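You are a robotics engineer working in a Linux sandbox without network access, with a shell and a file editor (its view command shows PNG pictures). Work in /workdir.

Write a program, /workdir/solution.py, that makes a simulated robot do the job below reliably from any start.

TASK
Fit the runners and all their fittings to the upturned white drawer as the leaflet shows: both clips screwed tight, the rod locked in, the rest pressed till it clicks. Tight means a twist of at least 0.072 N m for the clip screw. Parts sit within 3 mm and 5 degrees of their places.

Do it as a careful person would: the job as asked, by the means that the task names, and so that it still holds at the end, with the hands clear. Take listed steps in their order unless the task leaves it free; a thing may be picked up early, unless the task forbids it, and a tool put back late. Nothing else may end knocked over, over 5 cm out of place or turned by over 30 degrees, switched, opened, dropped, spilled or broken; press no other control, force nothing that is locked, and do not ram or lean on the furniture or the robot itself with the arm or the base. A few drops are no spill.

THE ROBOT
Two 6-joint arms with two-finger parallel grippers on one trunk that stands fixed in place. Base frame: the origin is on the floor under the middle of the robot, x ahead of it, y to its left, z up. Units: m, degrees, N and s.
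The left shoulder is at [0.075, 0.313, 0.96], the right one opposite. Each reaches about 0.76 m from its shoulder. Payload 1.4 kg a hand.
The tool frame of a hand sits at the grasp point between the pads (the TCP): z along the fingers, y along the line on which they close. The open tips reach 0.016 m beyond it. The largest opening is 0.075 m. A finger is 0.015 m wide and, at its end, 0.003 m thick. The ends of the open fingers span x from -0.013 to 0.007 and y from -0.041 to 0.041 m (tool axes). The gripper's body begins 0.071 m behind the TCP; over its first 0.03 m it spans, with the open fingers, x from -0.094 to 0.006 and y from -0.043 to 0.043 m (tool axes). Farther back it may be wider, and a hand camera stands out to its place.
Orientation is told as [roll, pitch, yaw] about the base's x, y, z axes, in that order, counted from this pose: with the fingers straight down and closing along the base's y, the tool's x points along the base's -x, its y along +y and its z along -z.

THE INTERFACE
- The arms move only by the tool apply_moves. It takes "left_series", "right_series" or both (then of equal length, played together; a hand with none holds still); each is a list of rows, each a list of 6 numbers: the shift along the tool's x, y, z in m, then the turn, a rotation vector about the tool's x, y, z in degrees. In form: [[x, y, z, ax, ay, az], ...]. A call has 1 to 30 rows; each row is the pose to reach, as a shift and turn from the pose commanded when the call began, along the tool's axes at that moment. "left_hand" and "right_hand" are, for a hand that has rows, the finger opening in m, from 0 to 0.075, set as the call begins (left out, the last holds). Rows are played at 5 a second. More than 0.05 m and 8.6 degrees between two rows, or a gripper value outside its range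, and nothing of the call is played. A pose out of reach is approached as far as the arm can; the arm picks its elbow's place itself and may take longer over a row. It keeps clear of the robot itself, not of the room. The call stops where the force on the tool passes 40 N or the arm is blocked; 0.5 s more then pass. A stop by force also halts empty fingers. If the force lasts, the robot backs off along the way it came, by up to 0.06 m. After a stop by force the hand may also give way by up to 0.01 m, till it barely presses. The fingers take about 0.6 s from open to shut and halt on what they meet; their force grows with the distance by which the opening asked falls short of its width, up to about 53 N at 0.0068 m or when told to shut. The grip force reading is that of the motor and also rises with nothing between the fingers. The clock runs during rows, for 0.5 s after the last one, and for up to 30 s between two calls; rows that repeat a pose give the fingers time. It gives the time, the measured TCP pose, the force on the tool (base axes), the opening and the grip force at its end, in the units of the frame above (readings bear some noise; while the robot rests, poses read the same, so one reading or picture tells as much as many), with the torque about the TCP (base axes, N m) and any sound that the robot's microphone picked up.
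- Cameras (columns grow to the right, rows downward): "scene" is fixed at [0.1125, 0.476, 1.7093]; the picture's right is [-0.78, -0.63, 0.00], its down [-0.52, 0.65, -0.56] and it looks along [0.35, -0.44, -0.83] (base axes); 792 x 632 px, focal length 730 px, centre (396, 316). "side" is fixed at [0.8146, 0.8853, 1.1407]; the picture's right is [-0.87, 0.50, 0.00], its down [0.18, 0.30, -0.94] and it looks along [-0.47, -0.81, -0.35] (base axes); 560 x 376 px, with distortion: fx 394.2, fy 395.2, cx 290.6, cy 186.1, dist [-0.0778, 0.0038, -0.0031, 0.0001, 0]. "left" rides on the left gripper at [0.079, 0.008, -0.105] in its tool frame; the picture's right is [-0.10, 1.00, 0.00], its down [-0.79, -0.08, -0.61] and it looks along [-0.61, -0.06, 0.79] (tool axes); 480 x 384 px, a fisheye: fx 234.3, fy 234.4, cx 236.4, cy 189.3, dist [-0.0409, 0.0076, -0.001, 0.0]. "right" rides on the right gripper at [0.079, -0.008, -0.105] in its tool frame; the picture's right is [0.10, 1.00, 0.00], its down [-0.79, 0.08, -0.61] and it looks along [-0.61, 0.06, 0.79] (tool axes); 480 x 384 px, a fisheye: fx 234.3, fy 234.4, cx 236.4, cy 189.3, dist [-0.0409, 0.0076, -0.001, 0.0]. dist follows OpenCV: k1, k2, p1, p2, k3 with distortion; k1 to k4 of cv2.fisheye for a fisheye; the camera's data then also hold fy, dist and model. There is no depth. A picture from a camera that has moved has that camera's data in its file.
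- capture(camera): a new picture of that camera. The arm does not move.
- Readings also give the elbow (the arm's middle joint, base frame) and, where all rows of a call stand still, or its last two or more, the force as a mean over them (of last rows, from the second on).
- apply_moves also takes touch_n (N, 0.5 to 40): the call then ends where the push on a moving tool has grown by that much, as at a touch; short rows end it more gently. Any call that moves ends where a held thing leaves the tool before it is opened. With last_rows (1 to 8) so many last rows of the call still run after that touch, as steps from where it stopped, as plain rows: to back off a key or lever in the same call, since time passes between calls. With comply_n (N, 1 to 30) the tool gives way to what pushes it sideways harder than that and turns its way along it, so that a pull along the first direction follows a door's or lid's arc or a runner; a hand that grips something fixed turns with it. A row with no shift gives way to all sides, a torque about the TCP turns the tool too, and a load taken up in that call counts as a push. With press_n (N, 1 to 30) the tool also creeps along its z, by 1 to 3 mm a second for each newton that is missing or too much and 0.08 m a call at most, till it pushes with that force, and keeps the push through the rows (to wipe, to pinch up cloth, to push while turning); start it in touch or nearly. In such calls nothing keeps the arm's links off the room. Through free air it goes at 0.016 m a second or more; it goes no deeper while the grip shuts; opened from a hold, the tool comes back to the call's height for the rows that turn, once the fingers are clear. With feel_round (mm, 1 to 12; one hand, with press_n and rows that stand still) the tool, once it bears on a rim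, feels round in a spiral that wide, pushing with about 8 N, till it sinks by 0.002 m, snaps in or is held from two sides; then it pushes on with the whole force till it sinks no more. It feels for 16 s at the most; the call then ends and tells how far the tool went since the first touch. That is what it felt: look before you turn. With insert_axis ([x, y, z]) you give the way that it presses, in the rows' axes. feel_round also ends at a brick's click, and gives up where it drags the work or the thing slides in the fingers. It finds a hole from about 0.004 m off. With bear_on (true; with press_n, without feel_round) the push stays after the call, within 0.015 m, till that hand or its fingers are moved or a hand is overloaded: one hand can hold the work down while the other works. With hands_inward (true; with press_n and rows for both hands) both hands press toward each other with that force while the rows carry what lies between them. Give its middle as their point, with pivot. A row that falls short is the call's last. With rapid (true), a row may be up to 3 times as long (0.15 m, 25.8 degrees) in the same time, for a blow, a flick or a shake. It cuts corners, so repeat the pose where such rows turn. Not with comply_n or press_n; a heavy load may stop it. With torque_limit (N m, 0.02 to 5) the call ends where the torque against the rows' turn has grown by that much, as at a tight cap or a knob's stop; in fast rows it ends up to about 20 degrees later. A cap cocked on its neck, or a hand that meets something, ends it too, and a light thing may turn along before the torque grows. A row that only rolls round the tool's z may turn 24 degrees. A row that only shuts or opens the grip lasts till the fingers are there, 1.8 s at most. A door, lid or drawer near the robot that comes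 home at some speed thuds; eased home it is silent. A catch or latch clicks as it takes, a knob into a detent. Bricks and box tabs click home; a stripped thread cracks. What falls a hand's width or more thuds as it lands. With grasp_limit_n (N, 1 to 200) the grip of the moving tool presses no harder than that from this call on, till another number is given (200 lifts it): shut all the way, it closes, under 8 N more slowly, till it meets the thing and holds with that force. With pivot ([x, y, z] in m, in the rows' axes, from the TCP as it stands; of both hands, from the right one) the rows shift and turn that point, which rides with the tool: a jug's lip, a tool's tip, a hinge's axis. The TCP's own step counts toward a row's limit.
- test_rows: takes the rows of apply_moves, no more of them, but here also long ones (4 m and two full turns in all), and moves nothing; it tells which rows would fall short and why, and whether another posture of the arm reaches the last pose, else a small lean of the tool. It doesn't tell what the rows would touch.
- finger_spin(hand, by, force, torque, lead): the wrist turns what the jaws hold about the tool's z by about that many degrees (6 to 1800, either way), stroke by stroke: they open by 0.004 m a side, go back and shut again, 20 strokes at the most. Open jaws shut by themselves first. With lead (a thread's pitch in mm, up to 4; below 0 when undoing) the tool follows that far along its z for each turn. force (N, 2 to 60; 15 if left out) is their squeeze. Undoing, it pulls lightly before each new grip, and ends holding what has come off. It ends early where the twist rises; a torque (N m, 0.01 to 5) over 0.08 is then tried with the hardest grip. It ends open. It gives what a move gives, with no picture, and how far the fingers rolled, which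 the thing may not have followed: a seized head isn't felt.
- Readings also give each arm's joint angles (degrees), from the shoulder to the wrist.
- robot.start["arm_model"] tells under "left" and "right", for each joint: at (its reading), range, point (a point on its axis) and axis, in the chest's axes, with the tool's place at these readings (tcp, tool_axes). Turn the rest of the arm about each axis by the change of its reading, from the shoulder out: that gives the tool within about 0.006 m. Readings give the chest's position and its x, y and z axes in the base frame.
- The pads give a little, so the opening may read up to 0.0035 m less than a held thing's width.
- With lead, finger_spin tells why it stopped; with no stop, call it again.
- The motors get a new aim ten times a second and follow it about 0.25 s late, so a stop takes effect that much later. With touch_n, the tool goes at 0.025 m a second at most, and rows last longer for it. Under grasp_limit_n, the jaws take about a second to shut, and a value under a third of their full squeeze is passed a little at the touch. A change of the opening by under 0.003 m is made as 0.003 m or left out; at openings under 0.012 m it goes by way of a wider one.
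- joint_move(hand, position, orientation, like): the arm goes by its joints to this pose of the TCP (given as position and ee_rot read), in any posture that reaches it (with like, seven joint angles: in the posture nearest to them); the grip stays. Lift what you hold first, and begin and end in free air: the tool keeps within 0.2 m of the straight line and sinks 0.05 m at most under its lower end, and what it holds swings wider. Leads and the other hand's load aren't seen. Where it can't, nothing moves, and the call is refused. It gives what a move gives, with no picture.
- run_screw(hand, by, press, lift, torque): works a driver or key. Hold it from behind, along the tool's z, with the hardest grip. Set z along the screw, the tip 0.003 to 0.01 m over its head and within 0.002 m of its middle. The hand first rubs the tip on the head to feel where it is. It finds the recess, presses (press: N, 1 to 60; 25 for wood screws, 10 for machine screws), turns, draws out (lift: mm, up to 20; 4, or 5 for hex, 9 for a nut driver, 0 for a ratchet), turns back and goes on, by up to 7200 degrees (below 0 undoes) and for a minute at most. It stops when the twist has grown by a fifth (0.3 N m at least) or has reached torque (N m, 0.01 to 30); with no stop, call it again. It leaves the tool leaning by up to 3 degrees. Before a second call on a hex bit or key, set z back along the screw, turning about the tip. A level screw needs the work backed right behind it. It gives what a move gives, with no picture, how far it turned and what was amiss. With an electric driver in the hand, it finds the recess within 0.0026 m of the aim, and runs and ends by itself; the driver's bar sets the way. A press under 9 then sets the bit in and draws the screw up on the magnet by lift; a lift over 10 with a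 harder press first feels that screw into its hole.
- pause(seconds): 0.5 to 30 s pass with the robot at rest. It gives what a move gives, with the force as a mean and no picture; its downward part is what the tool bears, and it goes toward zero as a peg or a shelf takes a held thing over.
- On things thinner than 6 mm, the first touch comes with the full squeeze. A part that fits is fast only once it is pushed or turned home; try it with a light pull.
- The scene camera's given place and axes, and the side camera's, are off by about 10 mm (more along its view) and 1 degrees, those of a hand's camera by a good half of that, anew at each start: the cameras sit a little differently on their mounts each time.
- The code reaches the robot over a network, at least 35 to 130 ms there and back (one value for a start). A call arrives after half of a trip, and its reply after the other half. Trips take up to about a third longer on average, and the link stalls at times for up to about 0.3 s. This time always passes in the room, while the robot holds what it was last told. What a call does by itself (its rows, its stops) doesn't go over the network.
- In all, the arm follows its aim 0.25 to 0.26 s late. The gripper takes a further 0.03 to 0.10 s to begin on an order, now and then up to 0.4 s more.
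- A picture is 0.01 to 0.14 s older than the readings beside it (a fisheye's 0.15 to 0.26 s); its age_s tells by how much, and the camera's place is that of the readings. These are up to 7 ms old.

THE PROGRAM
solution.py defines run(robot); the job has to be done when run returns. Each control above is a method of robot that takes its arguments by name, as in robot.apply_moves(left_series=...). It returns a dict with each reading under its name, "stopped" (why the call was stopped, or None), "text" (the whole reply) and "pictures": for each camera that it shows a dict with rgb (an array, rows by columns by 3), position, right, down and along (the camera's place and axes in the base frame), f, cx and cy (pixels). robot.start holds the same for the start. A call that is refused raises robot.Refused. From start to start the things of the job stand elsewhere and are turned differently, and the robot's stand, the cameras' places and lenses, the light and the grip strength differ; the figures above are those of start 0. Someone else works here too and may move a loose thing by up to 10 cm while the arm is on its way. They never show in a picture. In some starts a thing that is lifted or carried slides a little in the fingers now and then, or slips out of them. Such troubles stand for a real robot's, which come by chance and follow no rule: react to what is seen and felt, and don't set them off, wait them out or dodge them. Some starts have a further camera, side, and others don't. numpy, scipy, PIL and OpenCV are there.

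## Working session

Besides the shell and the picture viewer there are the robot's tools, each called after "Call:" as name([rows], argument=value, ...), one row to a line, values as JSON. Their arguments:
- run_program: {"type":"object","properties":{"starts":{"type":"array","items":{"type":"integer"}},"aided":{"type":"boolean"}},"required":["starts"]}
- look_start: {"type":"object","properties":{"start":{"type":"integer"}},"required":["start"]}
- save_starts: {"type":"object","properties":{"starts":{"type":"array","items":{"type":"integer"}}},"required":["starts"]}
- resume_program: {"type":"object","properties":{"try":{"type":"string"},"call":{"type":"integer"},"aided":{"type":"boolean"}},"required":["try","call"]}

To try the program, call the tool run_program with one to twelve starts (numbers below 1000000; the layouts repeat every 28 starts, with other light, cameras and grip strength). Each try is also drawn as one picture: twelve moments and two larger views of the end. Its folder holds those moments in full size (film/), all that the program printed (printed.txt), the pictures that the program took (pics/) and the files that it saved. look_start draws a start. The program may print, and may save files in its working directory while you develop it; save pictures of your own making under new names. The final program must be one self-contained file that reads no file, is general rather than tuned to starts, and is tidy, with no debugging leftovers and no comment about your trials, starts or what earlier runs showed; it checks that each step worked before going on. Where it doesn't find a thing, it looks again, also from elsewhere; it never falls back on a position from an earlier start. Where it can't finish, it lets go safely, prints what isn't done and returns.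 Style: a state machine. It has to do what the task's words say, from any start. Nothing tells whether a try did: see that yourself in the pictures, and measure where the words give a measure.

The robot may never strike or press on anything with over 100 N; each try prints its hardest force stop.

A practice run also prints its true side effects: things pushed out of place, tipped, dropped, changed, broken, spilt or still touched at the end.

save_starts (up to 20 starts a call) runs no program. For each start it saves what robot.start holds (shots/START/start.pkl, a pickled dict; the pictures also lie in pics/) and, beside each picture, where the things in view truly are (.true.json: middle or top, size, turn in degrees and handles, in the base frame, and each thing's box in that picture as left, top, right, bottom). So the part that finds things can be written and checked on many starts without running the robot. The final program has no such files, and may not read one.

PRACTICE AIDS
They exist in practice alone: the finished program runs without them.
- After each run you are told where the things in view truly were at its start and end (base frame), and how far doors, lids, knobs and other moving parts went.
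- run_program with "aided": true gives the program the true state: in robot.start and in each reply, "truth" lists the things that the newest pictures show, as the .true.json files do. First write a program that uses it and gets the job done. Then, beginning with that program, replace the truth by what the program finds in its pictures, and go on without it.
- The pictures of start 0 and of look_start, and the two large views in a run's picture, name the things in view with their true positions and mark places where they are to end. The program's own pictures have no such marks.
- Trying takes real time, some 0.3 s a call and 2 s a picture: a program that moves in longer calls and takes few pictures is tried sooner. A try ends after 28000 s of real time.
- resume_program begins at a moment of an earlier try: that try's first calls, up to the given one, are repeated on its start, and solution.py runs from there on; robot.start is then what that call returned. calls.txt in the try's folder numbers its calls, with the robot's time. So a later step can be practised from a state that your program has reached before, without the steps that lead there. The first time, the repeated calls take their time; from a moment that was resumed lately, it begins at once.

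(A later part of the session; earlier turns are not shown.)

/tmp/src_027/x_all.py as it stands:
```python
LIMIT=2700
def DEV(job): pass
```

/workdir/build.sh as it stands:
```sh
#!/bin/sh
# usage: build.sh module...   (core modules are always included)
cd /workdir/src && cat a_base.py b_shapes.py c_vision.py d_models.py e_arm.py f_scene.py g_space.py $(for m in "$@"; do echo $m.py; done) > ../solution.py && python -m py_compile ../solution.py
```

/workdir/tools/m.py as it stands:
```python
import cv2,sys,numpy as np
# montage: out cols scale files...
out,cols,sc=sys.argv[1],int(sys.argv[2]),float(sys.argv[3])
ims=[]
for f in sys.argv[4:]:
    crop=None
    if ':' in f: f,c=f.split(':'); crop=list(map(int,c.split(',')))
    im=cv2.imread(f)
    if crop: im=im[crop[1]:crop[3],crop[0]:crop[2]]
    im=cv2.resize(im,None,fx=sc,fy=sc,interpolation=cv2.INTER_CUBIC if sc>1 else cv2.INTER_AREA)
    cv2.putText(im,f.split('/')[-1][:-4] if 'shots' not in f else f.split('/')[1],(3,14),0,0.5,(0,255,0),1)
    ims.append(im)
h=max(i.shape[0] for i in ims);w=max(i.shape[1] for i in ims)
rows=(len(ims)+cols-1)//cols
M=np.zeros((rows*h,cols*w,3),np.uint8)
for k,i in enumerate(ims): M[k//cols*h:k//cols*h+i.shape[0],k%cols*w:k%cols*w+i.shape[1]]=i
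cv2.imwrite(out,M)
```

```bash
cd /workdir && cat src/e_arm.py; cat src/x_run.py src/x_all.py src/x_dev.py; cat tools/fake.py
```

```text
# ---------------------------------------------------------------- one arm

PLAY = np.radians([0.35, 1.2, 0.9, 0.7, 0.55, 0.6])
SHAKE = vec(1, -1, 1, -1, 1, 1)
SHOULDER, WRIST_JOINTS = np.eye(6)[1], vec(0, 0, 0, 1, 1, 1)
SWINGS = (1.9, -1.45, 0.9)
USUAL_BIAS = np.radians([0.03, 0.1, 0.2, 0, 0, 0.08])
FLOOR = LOW + vec(0.02, 0.02, 0.33, 0.02, 0.02, 0.02)
TRUNK = Shape([box('hand', -50, 166, -440, 440, 790, 857)], 100)


def play_at(q):
    """How far each joint's command leads it before friction lets it move; the shoulder's play grows with its load."""
    return PLAY * (1 + SHOULDER * max(2.4 * levers(q[None])[0, 1] - 0.75, -0.1))


class Calibration:
    """Learns the true tool pose, in the board frame, for the joint angles that are read.

    The state holds the base's pose, joint offsets, the tool's offset, backlash, sag and a local remainder.
    """

    SPREAD = np.r_[[0.025, 0.025, 0.012], np.radians([1, 1, 2]), np.radians([0.6, 1.0, 1.0, 3.5, 2.0, 1.5]), [0.003, 0.003, 0.005],
                   np.radians([1.0] * 3), np.radians([0.08] * 6), np.radians([0, 1.5, 1.5, 4.0, 2.0, 0])]
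    USUAL = np.r_[np.zeros(14), 0.005, np.zeros(3), np.radians([0.22, 0.08, 0.03, 0.08, 0.13, 0.08, 0, 2.0, -1.0, 5.0, 2.5, 0])]
    LOCAL = np.r_[[0.0006] * 3, np.radians([0.12] * 3)]

    def __init__(self, hand, board):
        self.hand, self.start, self.pivot = hand, inv(board), vec(0, 0.2 * SIGN[hand], 0.1)
        self.x = np.r_[self.USUAL, np.zeros(6)]
        self.P = np.diag(np.r_[self.SPREAD, self.LOCAL] ** 2)
        self.last, self.base = None, self.start

    def _kept(self, q):
        return 0.0 if self.last is None else math.exp(-norm(q - self.last) / 0.5)

    def _bent(self, q, lag=0.0):
        return q + self.x[6:12] + self.x[18:24] * np.tanh(lag / PLAY) + self.x[24:30] * levers(q)

    def _features(self, q, lag):
        T, none = self.true(q, lag), np.zeros((3, 3))
        J, R = np.kron(np.eye(2), self.base[:3, :3]) @ jacobian(self.hand, self._bent(q[None], lag)[0]), T[:3, :3]
        lever = np.cross(np.eye(3), T[:3, 3] - self.pivot).T
        return np.hstack([np.r_[np.eye(3), none], np.r_[lever, np.eye(3)], J, np.r_[R, none], np.r_[none, R],
                          J * np.tanh(lag / PLAY), J * levers(q[None])])

    def excess(self, q, lag, goal):
        """How far the joints truly stand from where they would at the readings goal."""
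        return (self._bent(q[None], lag) - self._bent(goal[None]))[0]

    def doubt(self, q):
        F = self._features(q, 0.0)
        return F @ self.P[:-6, :-6] @ F.T + np.diag(self.LOCAL ** 2)

    def true_many(self, q, lag=0.0):
        R, p = forward_many(self.hand, self._bent(q, lag))
        return self.base[:3, :3] @ R @ exp3(self.x[15:18]), apply(self.base, p + R @ self.x[12:15])

    def true(self, q, lag=0.0):
        (R,), (p,) = self.true_many(q[None], lag)
        return nudge(self._kept(q) * self.x[-6:], p) @ pose(R, p)

    def joints_many(self, R, p, opening=WIDEST):
        """Joint angles, and their room, at which the tool truly has these many poses."""
        back = inv(self.base)
        R = back[:3, :3] @ R @ exp3(-self.x[15:18])
        q = bent = solve_many(self.hand, R, apply(back, p) - R @ self.x[12:15])
        for _ in range(3):
            q = q + bent - self._bent(q)
        return q, np.where(bent[:, 2] > FORE_BEND + 0.05, room_of(self.hand, q, opening), -10)

    def joints(self, T):
        q = self.joints_many(T[None, :3, :3], T[None, :3, 3])[0][0]
        T = nudge(-self._kept(q) * self.x[-6:], T[:3, 3]) @ T
        return self.joints_many(T[None, :3, :3], T[None, :3, 3])[0][0]

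    def learn(self, q, lag, T, before, after):
        """Takes in a tool pose T that was fitted under the covariance before and came out with the covariance after."""
        kept, expected = self._kept(q), self.true(q, lag)
        fade = np.r_[np.ones(len(self.x) - 6), [kept] * 6]
        self.x, self.P, self.last = self.x * fade, self.P * np.outer(fade, fade), q
        self.P[-6:, -6:] += np.diag(self.LOCAL ** 2 * (1.03 - kept ** 2))
        H, miss = np.c_[self._features(q, lag), np.eye(6)], offset_of(T @ inv(expected), expected[:3, 3])
        if miss @ np.linalg.solve(before, miss) > 20:
            self.P[:2, :2] += 0.5 * np.outer(miss[:2], miss[:2])
            self.P[-6:, -6:] += 0.25 * np.outer(miss, miss)
        news = np.linalg.inv(after) - np.linalg.inv(before)
        gain = self.P @ H.T @ np.linalg.inv(np.eye(6) + news @ H @ self.P @ H.T)
        self.x, self.P = self.x + gain @ np.linalg.solve(after, miss), self.P - gain @ news @ H @ self.P
        self.base = nudge(self.x[:6], self.pivot) @ self.start

    def follow(self, M, doubt):
        """Takes in that the board has slid by M, give or take the doubt."""
        self.start = self.base = inv(M) @ self.base
        self.x[:6], self.last = 0, None
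        self.P[(0, 1, 5), (0, 1, 5)] += (doubt * vec(1, 1, 2)) ** 2


class Arm:
    """Moves one hand. Its joints are soft springs with friction, so fine moves shake them loose."""

    def __init__(self, robot, hand):
        self.robot, self.hand, self.side = robot, hand, SIGN[hand]
        self.gripper, self.calibration = Gripper(hand), Calibration(hand, pose())
        self.mount = self.gripper.camera
        self.opening, self.heard, self.bias, self.adrift = WIDEST, [], USUAL_BIAS, False
        self.burden, self.burden_at, self.way_back = 0.0, np.zeros(3), []
        self.rest, self.shunned = solve(hand, pose(turn(EY, -25) @ DOWN, (0.32, 0.44 * self.side, 1.04))), []
        self.take(robot.start)
        self.command = self.read

    def take(self, reply):
        self.reply, self.read = reply, read_pose(self.hand, reply)
        self.q = solve(self.hand, self.read)
        self.listen(reply)
        self.width, self.squeeze = reply[self.hand + '_grip_width'], reply[self.hand + '_grasp_force']
        self.force = np.array(reply.get(self.hand + '_mean force', reply[self.hand + '_ft_force']))

    def listen(self, reply):
        self.heard += re.findall('snap|click|pop|crack|thud', str(reply.get('heard', '')))

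    def lag(self):
        return np.clip(self.q - solve(self.hand, self.command), -2 * PLAY, 2 * PLAY)

    def pose(self):
        return self.calibration.true(self.q, self.lag())

    def joints_for(self, T):
        return self.calibration.joints(T)

    def allowed(self, q, opening):
        """These joint angles, kept within their ranges and out of the zone round the trunk."""
        q = np.clip(q, FLOOR, HIGH - 0.02)
        room = trunk_room(self.hand, q + np.vstack([0 * PLAY, 0.1 * np.diag(PLAY)]), np.full(7, opening))
        slope = (room[1:] - room[0]) / 0.1
        return q + PLAY * slope * np.clip(-room[0], 0, 0.008) / (slope @ slope + 1e-6)

    def play(self, path, opening=None, **options):
        """Commands these joint angles in turn, one a row; tells whether all were played."""
        poses = []
        for q in path:
            T, before = forward(self.hand, self.allowed(q, opening or self.width)), poses[-1] if poses else self.command
            shift, swing = gap(before, T)
            n = int(max(shift / 0.048, swing / 8.3) / (3 if options.get('rapid') else 1)) + 1
            poses += [blend(before, T, (i + 1) / n) for i in range(n)]
        if opening is not None:
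            self.opening = options[self.hand + '_hand'] = float(np.clip(opening, 0, WIDEST))
        for first in range(0, len(poses), 30):
            rows = [self.command] + poses[first:first + 30]
            self.take(self.robot.apply_moves(**{self.hand + '_series': rows_of(rows[0], rows[1:])}, **options))
            self.command = rows[-1]
            remarks = ' '.join(str(value) for name, value in self.reply.items() if 'out of reach' in name)
            short = re.search(r'row (\d+).*?short by (\d+\.?\d*)', remarks)
            if self.reply['stopped']:
                self.command = self.read
            elif short:
                aimed, before = rows[int(short[1])], rows[int(short[1]) - 1]
                self.command = blend(aimed, before, min(float(short[2]) / (gap(aimed, before)[0] + 1e-9), 1))
                self.way_back = [solve(self.hand, T) for T in rows[int(short[1]) - 1::-1][:2]]
            if self.reply['stopped'] or short:
                self.adrift = True
                return False
        return True

    def back_off(self):
        """Comes to rest after a stop; from a row that fell short, it goes back along the way it came."""
        path, self.way_back = self.way_back, []
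        self.play(path + (path[-1:] or [solve(self.hand, self.command)]) * 3)

    def hold(self, rows=1, opening=None, **options):
        return self.play([solve(self.hand, self.command)] * rows, opening, **options)

    def flex(self, q, force, point):
        """How far the joints give under a force at a point of the tool."""
        lever = forward(self.hand, q)[:3, :3] @ point
        return jacobian(self.hand, q).T @ np.r_[force, np.cross(lever, force)] / SPRING

    def aim(self, q):
        """The command under which the arm, with what it carries, rests at these joint angles."""
        return q - self.bias - self.flex(q, -self.burden * EZ, self.burden_at)

    def led(self, path):
        """Rows along these joint angles in which each joint's command leads it by its friction's play."""
        return [self.aim(q) + play_at(q) * np.clip((q - before) / 0.003, -1, 1) for before, q in zip([self.q] + path, path)]

    def glide(self, goals, opening=None):
        """Goes through these joint angles, straight in joint space."""
        path, q = [], self.q
        for goal in goals:
            middle = [forward(self.hand, q + (goal - q) * s) for s in (0, 0.5, 1)]
            shift, swing = np.add(gap(*middle[:2]), gap(*middle[1:]))
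            n = int(max(shift / 0.04, swing / 7.5, np.abs(goal - q).max() / 0.2)) + 1
            path += [q + (goal - q) * (i + 1) / n for i in range(n)]
            q = goal
        path = self.led(path)
        done = self.play(path + path[-1:] * 2, opening)
        self.adrift |= np.abs((self.q - q) / play_at(q)).max() > 3
        return done

    @staticmethod
    def shaken(centres, sizes, joints=1):
        """Rows that swing the joints about these centres, by so many times their friction's play."""
        return [q + joints * SHAKE * np.sign(size) * (play + (abs(size) - 1) * PLAY ** 2 / play)
                for q, size, play in zip(centres, sizes, map(play_at, centres)) for _ in (0, 1)]

    def through(self, poses, size=1.25):
        """Rows that lead through these true poses, swinging so that friction doesn't bend the way."""
        return self.shaken([self.aim(self.joints_for(T)) for T in poses], size * (-1.0) ** np.arange(len(poses), 0, -1))

    def settle(self, T, by=(), opening=None, first=(), **options):
        """Comes to rest at the true pose T in free air, by way of some poses."""
        q = self.aim(self.joints_for(T))
        return self.play(list(first) + self.through(by) + self.shaken([q] * 3, SWINGS) + [q], opening, **options)

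    def anchor(self, T):
        """Finds what the arm is commanded after a stop, from where it comes to rest when it is sent to T in free air."""
        rests = 0
        for _ in range(8):
            if self.settle(T):
                resting = forward(self.hand, self.aim(self.q))
                rests = 1 + rests * (gap(resting, self.command)[0] < 0.007)
                note('anchor', off(resting, self.command))
                self.command = blend(self.command, resting, 1 / rests)
                self.adrift = rests < 3
                if not self.adrift:
                    break
        return not self.adrift

    def adapt(self, T, gain):
        """Learns from where the arm has come to rest, sent to T, what its command is off by."""
        miss = np.clip(self.q - self.joints_for(T), -0.5 * PLAY, 0.5 * PLAY)
        self.bias = self.bias + gain * (miss + 0.5 * (USUAL_BIAS - self.bias))

    def trimming(self, goal, point, free):
        """What the free joints must add to the goal to bring the tool's point there while the others stay where they stuck,
        and by how much the point misses if the shoulder alone moves."""
        J, excess = jacobian(self.hand, goal), self.calibration.excess(self.q, self.lag(), goal)
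        J[:3] += np.cross(J[3:].T, forward(self.hand, goal)[:3, :3] @ point).T
        J *= vec(1, 1, 0.3 + 0.7 * free[1], 0.02, 0.02, 0.05)[:, None]
        miss = J @ excess
        return np.linalg.lstsq(J * free, -J @ (excess * (1 - free)), rcond=1e-6)[0], norm(miss - J[:, 1] * miss[2] / J[2, 1])

    def trim(self, T):
        """Brings the fingertips to where they are at the pose T by the wrist alone."""
        goal = self.joints_for(T)
        q = np.where(WRIST_JOINTS, self.aim(goal) + self.trimming(goal, TIP * EZ, WRIST_JOINTS)[0], solve(self.hand, self.command))
        return self.play(self.shaken([q] * 3, SWINGS, WRIST_JOINTS) + [q])

    def land(self, T, point, force, by=()):
        """Shakes the hand to rest just over the pose T, lowers it by the shoulder alone and bears on lightly at the point."""
        goal, point = self.joints_for(T), apply(inv(T), point)
        lower = SHOULDER / -jacobian(self.hand, goal)[2, 1]
        over, down = self.aim(goal) - 0.0035 * lower, 0.0045 * lower + SHOULDER * play_at(goal)
        if not self.play(self.through(by) + self.shaken([over] * 3, SWINGS) + [over]):
            return False
        change, miss = self.trimming(goal, point, WRIST_JOINTS + SHOULDER)
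        rows, down = [], down + change * SHOULDER
        if miss > 0.0006:
            over = over + change * WRIST_JOINTS
            rows = self.shaken([over] * 3, SWINGS, WRIST_JOINTS)
        load, wrist = self.flex(goal, -force * EZ, point), WRIST_JOINTS * SHAKE * PLAY
        bearing = [over + down + share * load + swing * wrist for share, swing in ((0.6, 1), (1, 1), (1, -1), (1, -1), (1, 0))]
        return self.play(rows + [over + 0.6 * down, over + down] + bearing)

    def miss(self, T):
        return apply(self.pose(), TIP * EZ) - apply(T, TIP * EZ)

    def pushing(self, T, force, point):
        """The command that makes the tool, held at T, push with this force through this point."""
        q = self.joints_for(T)
        return self.aim(q) + self.flex(q, force, apply(inv(T), point))

    def view(self):
        reply = self.robot.capture(camera=self.hand)
        self.listen(reply)
        view = View(reply['pictures'][self.hand])
        view.T = self.pose() @ self.mount
        view.own, view.others = self.gripper.bodies(self.width, inv(self.mount)), [Body(TRUNK, self.calibration.base)]
        return view

    def find_mount(self, picture):
        """Takes the camera's true place on the gripper from the outlines of the fingers; tells how well they fit."""
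        view, bodies = View(picture), self.gripper.bodies(self.width)
        view.T = self.gripper.camera
        eye, prior = view.T[:3, 3], stiffness((0.004, 0.004, 0.009), 0.45, view.T[:3, :3])
< truncated lines 287-298 >
...g',lock='bearing')
def note(*a): log(f'{SPY.t:5.0f} '+' '.join(map(fmt,a)))
def truths():
    B=inv(BOARD);return [dict(t,centre=apply(B,t['centre'])) for t in SPY.truth]
def truth_of(job,part,near):
    if not SPY.truth or BOARD is None: return None
    L=[t for t in truths() if NAMES[part.kind.name] in t['name']]
    if not L: return None
    t=min(L,key=lambda t:norm(t['centre']-near))
    return t if norm(t['centre']-near)<0.12 else None
def told(job,part,near):
    t=truth_of(job,part,near)
    return '' if t is None else 'TRUE'+fmt((t['centre']*1e3,t['yaw'],t['tilt']))
def told_off(job,part,T):
    c=part.body(T).centre();t=truth_of(job,part,c)
    return f'tilt {between(T[:3,2],EZ):.0f}'+('' if t is None else f"/{t['tilt']} ERR"+fmt((c-t['centre'])*1e3))
def note_board(job,M):
    global BOARD
    if BOARD is not None:
        SPY.capture(camera='scene');A,B=[],[]
        for p in job.scene.parts:
            if p.state in('slot','home'):
                c=p.body().centre();guess=apply(BOARD0@inv(job.scene.table.T),c)
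                L=[t['centre'] for t in SPY.truth if NAMES[p.kind.name] in t['name'] and norm(t['centre']-guess)<0.03]
                if len(L)==1: A.append(c[:2]);B.append(L[0][:2])
        if len(A)>2:
            A,B=np.array(A),np.array(B);a,b=A-A.mean(0),B-B.mean(0);R=turn(EZ,math.degrees(math.atan2((a[:,0]*b[:,1]-a[:,1]*b[:,0]).sum(),(a*b).sum())))
            BOARD=pose(R,np.r_[B.mean(0)-R[:2,:2]@A.mean(0),.72])
    ends=lambda T:vec(*[apply(T,HANDLE_Y*s*EY)[0] for s in(1,-1)],T[1,3])*1e3
    note('moved',ends(inv(job.scene.table.T)),'' if BOARD is None else ('TRUE',ends(inv(BOARD0)@BOARD)),'corr',off(M,np.eye(4)))
VIEWS=open('views.pk','wb')
def note_view(job,view,expected):
    SPY.pics+=1
    d=keep(view,hand=job.arm.hand,n=SPY.pics,call=SPY.n,tool=view.tool,held=job.held,part=job.part and job.part.name,parts=[(p.state,p.T) for p in job.scene.parts],q=job.arm.q,mount=job.arm.mount,base=job.arm.calibration.base,table=job.scene.table.T,feet=dict(job.scene.feet));del d['rgb']
    pickle.dump(d,VIEWS);VIEWS.flush();note(f'  view {SPY.pics} #{SPY.n}',round(view.score,2),off(view.tool,expected))
def att(T): return f"lean{between(T[:3,2],-EZ):.0f}{'c' if T[2,0]<-0.05 else 'f'} cz{T[2,1]:.1f}"
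def note_part(job): note('==',job.part.name,job.part.state,job.part.tries,f'#{SPY.n}',job.part.body().centre()*1e3,f'tilt {between(job.part.T[:3,2],EZ):.0f}')
def note_take(job,t):
    if t is None: return note('take NONE')
    G=inv(t.held);note(f'take {t.plan.arm.hand[0].upper()} {t.strain:.1f}/{t.cost:.1f} w{t.width*1e3:.0f} o{t.opening*1e3:.0f}',att(t.tool),'tip',apply(G,(0,0,TIP))*1e3,'c',G[:3,1],'ROUGH'*t.rough)
def note_leave(job,L): note('leave',L and (L[1],att(L[0]@inv(job.held)),L[0][:3,3]*1e3,f'tilt {between(L[0][:3,2],EZ):.0f}'))
def run(robot):
    global SPY,BOARD,BOARD0
    SPY=robot=Spy(robot);BOARD=BOARD0=true_board(robot) if robot.start.get('truth') else None
    job=Job(robot);DEV(job);state,troubles=job.park,0;skipped=[];late=False
    while troubles<25:
        if state is None: break
        if state==job.restore:
            p=next((p for p in job.order if p.state!='home'),None)
            if p is not None and p.tries>MOST_TRIES and robot.t<LIMIT:
                skipped.append(p);note('GIVE UP',p.name)
                job.order=[o for o in job.order if o is not p and not(HOST[o.kind.name]==p.kind.name and p.hand in(o.hand,'left' if o.kind.name=='rod' else ''))];state=job.choose
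        if robot.t>LIMIT and job.held is None and state==job.choose and not late:
            note('TIME');late=True;skipped+=job.order;job.order=[];job.unsurveyed=[]
        if robot.t>LIMIT+400: break
        try: state=state()
        except Exception as e:
            note('TROUBLE',state.__name__,repr(e)[:100],traceback.format_exc()[-700:] if not isinstance(e,Trouble) else [f.name for f in traceback.extract_tb(e.__traceback__)][1:-1]);state=job.recover;troubles+=1+4*(not isinstance(e,Trouble))
    note('END',stamp(robot))
    print('left:',[p.name for p in skipped+job.order if p.state!='home'],'troubles',troubles,stamp(robot)[:40])
LIMIT=3500
def DEV(job): pass

import pickle,os,time,traceback,resource
np.set_printoptions(precision=2,suppress=True,linewidth=200)
LOG=open('log.txt','w',buffering=1)
def log(*a): print(*a,file=LOG)
NAMES={'clip':'locking clip','screw':'clip screw','wheel':'height wheel','lever':'release lever','runner':'runner','damper':'soft close damper','buffer':'end buffer','bearing':'rod bearing','rod':'pinion rod','lock':'rod lock'}
def true_board(robot):
    t=[t for t in robot.start['truth'] if t['name']=='right runner'][0]['centre']
    return pose(None,(t[0],t[1]+0.212,0.72))
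class Spy:
    def __init__(s,robot): s.r=robot;s.start=robot.start;s.Refused=robot.Refused;s.n=0;s.pics=0;s.real={};s.t0=time.time();s.truth=robot.start.get('truth');s.t=0
    def __getattr__(s,name):
        def call(**k):
            t0=time.time();r=getattr(s.r,name)(**k);s.real[name]=s.real.get(name,0)+time.time()-t0;s.n+=1;s.t=r.get('t',s.t)
            if r.get('truth'): s.truth=r['truth']
            extra={a:b for a,b in r.items() if a not in('text','pictures','truth','t','taken','stops so far','head pan, tilt') and not a.startswith(('left_','right_','chest')) and 'joints allow' not in a and b}
            if extra: log(f'   #{s.n} t={s.t:.0f}',name,extra)
            return r
        return call
def told(robot,board,part,near):
    L=[t for t in robot.truth if NAMES[part.kind.name] in t['name']]
    if not L: return None
    t=min(L,key=lambda t:norm(t['centre']-board[:3,3]-near))
    return ((t['centre']-board[:3,3])*1e3).round(0),t['yaw'],t['tilt'],((np.array(t['foot_top_z'])-.72)*1e3).round(0)
def off(A,B): return np.r_[(A-B)[:3,3]*1e3,np.degrees(log3(A[:3,:3]@B[:3,:3].T))]
def stamp(robot): return f"sim {robot.t:.0f} calls {robot.n} real {time.time()-robot.t0:.0f} cpu {time.process_time():.0f} rss {resource.getrusage(0).ru_maxrss//1024} "+' '.join(f'{k} {v:.0f}' for k,v in robot.real.items())
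def keep(view,**more):
    return dict(rgb=view.rgb.astype(np.uint8),T=view.T.copy(),focal=view.focal,middle=view.middle,dist=view.dist,model=view.model,own=[b.T for b in view.own],score=getattr(view,'score',0),**more)
START=int(os.getcwd().split('start')[1]) if 'start' in os.getcwd() else 0
"""Dry run of solution.py on a crude kinematic stand-in.  usage: fake.py start"""
import sys,os,pickle,json,time
START=int(sys.argv[1]);d=f'/workdir/fake/f_start{START}';os.makedirs(d,exist_ok=True);os.chdir(d)
exec(compile(open('/workdir/solution.py').read(),'solution.py','exec'))
class Fake:
    class Refused(Exception): pass
    def __init__(s):
        rng=s.rng=np.random.default_rng(START);c,L=pickle.load(open('/workdir/v/loose.pkl','rb'))[START%28]
        s.board=pose(None,c);s.scene=sc=Scene();s.t=0;s.spin={h:0 for h in SIGN}
        L=list(L)
        for k in('bearing','lock'):
            if rng.random()<0.45: L.append((k,vec(190,-rng.uniform(80,400),0) if rng.random()<0.5 else vec(rng.uniform(-150,150),-445,0),dict(tilt=90 if k=='bearing' else 0)))
        for k,q,t in L:
            p=sc.part(k,'left' if q[1]>0 else 'right');p.state='lost';sp=Space(sc)
            rests=[r for r in p.rests if r[1]>8];down=min(rests,key=lambda r:abs(between(r[0],-EZ)-t['tilt'])+rng.uniform(0,3))[0]
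            R=turn(EZ,rng.uniform(0,360) if k!='runner' else 90)@facing(down);T=pose(R,q*MM*vec(1,1,0)-R@p.shape.centre*vec(1,1,0)-EZ*(R[2]@p.hull.T).min())
            out=EX*np.sign(q[0]) if abs(q[1])<432 else EY*np.sign(q[1])
            for i in range(40):
                P=apply(T,p.shape.points)
                if (P[:,2]-sp.height(P,0)).min()>-0.001: break
                T=shifted(T,out*MM)
            p.T,p.state=T,'loose'
        s.cal={h:Calibration(h,s.board) for h in SIGN};s.G={h:Gripper(h) for h in SIGN}
        for c in s.cal.values(): c.x[6:12]=rng.normal(size=6)*np.radians([.3,.5,.5,2,1,1])
        s.cmd={h:pose(DOWN,(0.25,0.46*SIGN[h],0.993)) for h in SIGN};s.q={h:solve(h,s.cmd[h]) for h in SIGN};s.w={h:0.075 for h in SIGN};s.held={h:None for h in SIGN};s.f=0
        s.start=s.reply();s.start['pictures']={h:s.picture(h) for h in SIGN};s.start['pictures']['scene']=s.picture('scene');s.start['truth']=s.truth()
    def truth(s):
        return [dict(name=(p.hand+' ')*(p.kind.name=='runner')+NAMES[p.kind.name],centre=p.body().centre()*vec(1,1,1)+s.board[:3,3]+0*EZ,yaw=0,tilt=round(between(p.T[:3,2],EZ))) for p in s.scene.parts]
    def tool(s,h): return s.cal[h].true(s.q[h])
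    def reply(s,**more):
        r=dict(stopped=None,t=s.t,text='',**more)
        for h in SIGN:
            T=forward(h,s.q[h]);r[h+'_position']=T[:3,3];r[h+'_ee_rot']=Rotation.from_matrix(T[:3,:3]@DOWN.T).as_euler('xyz',degrees=True)
            r[h+'_ft_force']=[0,0,s.f];r[h+'_moment']=[0,0,0.06+0.13*(s.spin[h]>2200)];r[h+'_grip_width']=s.w[h];r[h+'_grasp_force']=0
        return r
    def picture(s,h):
        if h=='scene':
            P=dict(f=730,cx=396,cy=316,rgb=np.zeros((632,792,3)));ax=np.array([[-.78,-.63,0],[-.52,.65,-.56],[.35,-.44,-.83]]).T;told_T=pose(Rotation.from_matrix(ax).as_matrix(),(.1125,.476,1.7093));T=inv(s.board)@told_T
        else:
            P=dict(f=234.3,fy=234.4,cx=236.4,cy=189.3,dist=[-.0409,.0076,-.001,0],model='fisheye',rgb=np.zeros((384,480,3)));told_T=forward(h,s.q[h])@s.G[h].camera;T=s.tool(h)@s.G[h].camera
        P.update(position=told_T[:3,3],right=told_T[:3,0],down=told_T[:3,1],along=told_T[:3,2]);v=View(P);v.T=T
        y,x=np.mgrid[:v.height,:v.width].reshape(2,-1);sc=s.scene
        B=[sc.table,sc.board,sc.drawer,sc.driver]+[p.body() for p in sc.parts]+([] if h=='scene' else s.G[h].bodies(s.w[h],s.tool(h)))
        _,_,_,paint,n=cast(T[:3,3],v.rays(np.c_[x,y]),B);im=(shade(paint,n)*(1+0.08*n[:,:1]+0.04*n[:,1:2])).reshape(v.height,v.width,3).astype(np.float32)
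        P['rgb']=np.clip(cv2.GaussianBlur(im,(0,0),0.8)+s.rng.normal(size=im.shape)*1.5,0,255).astype(np.uint8);return P
    def capture(s,camera):
        s.t+=2;return dict(pictures={camera:s.picture(camera)},truth=s.truth())
    def sunk(s,h,q,sp):
        p,H=s.held[h];T=s.cal[h].true(q)@H
        for home in(p.seat,p.slot):
            N=p.nearest(home,T)
            if norm(apply(T,p.pegs)[:2]-apply(N,p.pegs)[:2])<0.003 and gap(N,T)[1]<9: return N[2,3]+(p.kind.stands if home is p.seat and s.spin[h]==0 else 0)-T[2,3],T,home is p.seat
        P=apply(T,p.hull);return (sp.height(P)-P[:,2]).max(),T,False
    def apply_moves(s,**k):
        heard=stop=None
        for h in SIGN:
            rows=k.get(h+'_series')
            if not rows: continue
            assert len(rows)<=30;lim=3 if k.get('rapid') else 1;prev=np.eye(4)
            for r in rows:
                S=pose(exp3(np.radians(r[3:])),r[:3]);a,b=gap(prev,S);prev=S
                if a>0.05*lim or b>8.6*lim: raise s.Refused('row')
            o=k.get(h+'_hand');T=s.tool(h)
            if o is not None and s.held[h] and o>s.w[h]:
                p,H=s.held[h];s.held[h]=None;N=p.nearest(p.seat,p.T)
                if p.apart(p.T,N)<0.007: p.T,p.state=raised(N,p.kind.stands*(s.spin[h]<2200)),'home'
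                else:
                    down=min((d for d0,m in p.rests if m>8 for d in p.twins@d0),key=lambda d:between(p.T[:3,:3]@d,-EZ));R=facing(p.T[:3,:3]@down)@p.T[:3,:3];c=apply(p.T,p.balance);p.state='lost'
                    z=Space(s.scene).height(c);p.T,p.state=pose(R,(c-R@p.balance)*vec(1,1,0)+EZ*(z-(R[2]@p.hull.T).min())),'loose'
            if o is not None and not s.held[h]:
                if o<0.002 and abs(abs(T[1,3])-0.395)<0.012 and s.w[h]>0.028 and T[2,3]>0.02: o=0.02 if h=='left' else 0.046
                if o<0.002:
                    for p in s.scene.parts:
                        H=inv(T)@p.T;P=apply(H,np.vstack([p.shape.points,p.shape.V]));near=(P[:,2]<TIP)&(P[:,0]<0.0065)&(P[:,0]>-0.004+P[:,2]-TIP)&(np.abs(P[:,1])<s.w[h]/2+0.002)
                        c=apply(H,p.balance)
                        if p.state!='home' and (near.sum()>1 or norm(c-GRIP_POINT)<0.02 or p.kind.name in('runner','clip') and norm(c-GRIP_POINT)<0.04):
                            if p.grips is None: p.grips=Grips.of(p)
                            g=p.grips;best=max(((np.sum(g.R*(tw.T@inv(H)[:3,:3]),(1,2))-200*np.linalg.norm(g.p-tw.T@inv(H)[:3,3],axis=1),tw) for tw in p.twins),key=lambda x:x[0].max());i=best[0].argmax()
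                            H=Job.squared(H@pose(best[1]),inv(pose(g.R[i],g.p[i])));s.held[h]=(p,H);p.state='held';o=g.width[i]-0.001;break
                s.w[h]=o
            before=s.tool(h);c0=s.cmd[h];qc=getattr(s,'free',{}).get(h,s.q[h]).copy()
            for r in rows:
                c=solve(h,c0@pose(exp3(np.radians(r[3:])),r[:3]))+USUAL_BIAS;pl=play_at(c)
                qc=np.where(np.abs(c-qc)>pl,c-np.sign(c-qc)*pl*s.rng.uniform(0.85,1,6),qc)
            s.free={**getattr(s,'free',{}),h:qc};s.cmd[h]=s.cmd[h]@prev;s.q[h]=qc;s.t+=0.2*len(rows)+0.6;s.f=0
            if qc[2]<FORE_BEND+0.2: print('OUT OF REACH at',s.t)
            if s.held[h]:
                p,H=s.held[h];p.state='held';sp=Space(s.scene)
                T=s.tool(h)@H;N=p.nearest(p.seat,T);seat=False;home=None
                for hm in sorted((p.seat,p.slot),key=lambda m:norm((m-p.T)[:3,3]))[:1]:
                    N=p.nearest(hm,T);d=apply(T,p.pegs)-apply(N,p.pegs)
                    if norm(d[:2])<(0.1 if getattr(p,'inside',0) else 0.0035) and gap(N,T)[1]<25 and d[2]<p.kind.depth: home=hm;break
                p.inside=home is not None
                if p.inside:
                    seat=home is p.seat;goal=apply(N,p.pegs)+EZ*p.kind.stands*(seat and s.spin[h]==0);F=np.zeros(3);k3=3 if apply(T,p.pegs)[2]<goal[2] else 2
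                    for i in range(4):
                        T=s.tool(h)@H;J=jacobian(h,s.q[h]);J=(J[:3]+np.cross(J[3:].T,apply(T,p.pegs)-s.tool(h)[:3,3]).T)[:k3]
                        F[:k3]+=np.linalg.solve(J/SPRING@J.T,(goal-apply(T,p.pegs))[:k3]);s.q[h]=qc+J.T@F[:k3]/SPRING
                    s.f=F[2]
                else:
                    for i in range(4):
                        P=apply(s.tool(h)@H,p.hull);pen=(sp.height(P)-P[:,2]).max()
                        if pen>0: s.q[h]=solve(h,shifted(forward(h,s.q[h]),pen*EZ))
                p.T=s.tool(h)@H
                if seat and s.f>12 and p.kind.name not in('clip','screw') and not getattr(p,'snapped',0): heard='snap';p.snapped=1
                if p.kind.name=='screw' and k.get('torque_limit'):
                    s.spin[h]+=1200
                    if s.spin[h]>2200: stop='torque'
                elif p.kind.name=='screw' and s.spin[h]>2200: s.q[h]=s.q[h]-np.eye(6)[5]*0.017
        r=s.reply(heard=heard,truth=s.truth());r['stopped']=stop
        return r
_tw=Job.twist
Job.twist=lambda j,T,sq:(_tw(j,T,sq),1)[1]
F=Fake();_tb=true_board;true_board=lambda r:F.board
run(F);print(START,[(p.name,p.state) for p in F.scene.parts if p.state not in('home',)])
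```

```bash
cd /workdir && export OMP_NUM_THREADS=1 && sh build.sh i_find h_grasp j_job x_dev x_run x_all && (timeout 500 python tools/fake.py 14 > /tmp/f14.txt 2>&1 &  timeout 500 python tools/fake.py 15 > /tmp/f15.txt 2>&1; wait); tail -5 /tmp/f14.txt /tmp/f15.txt; grep -c . fake/f_start14/log.txt; grep -A8 TROUBLE fake/f_start1[45]/log.txt | head -60
```

```text
1574tail: option used in invalid context -- 5
```

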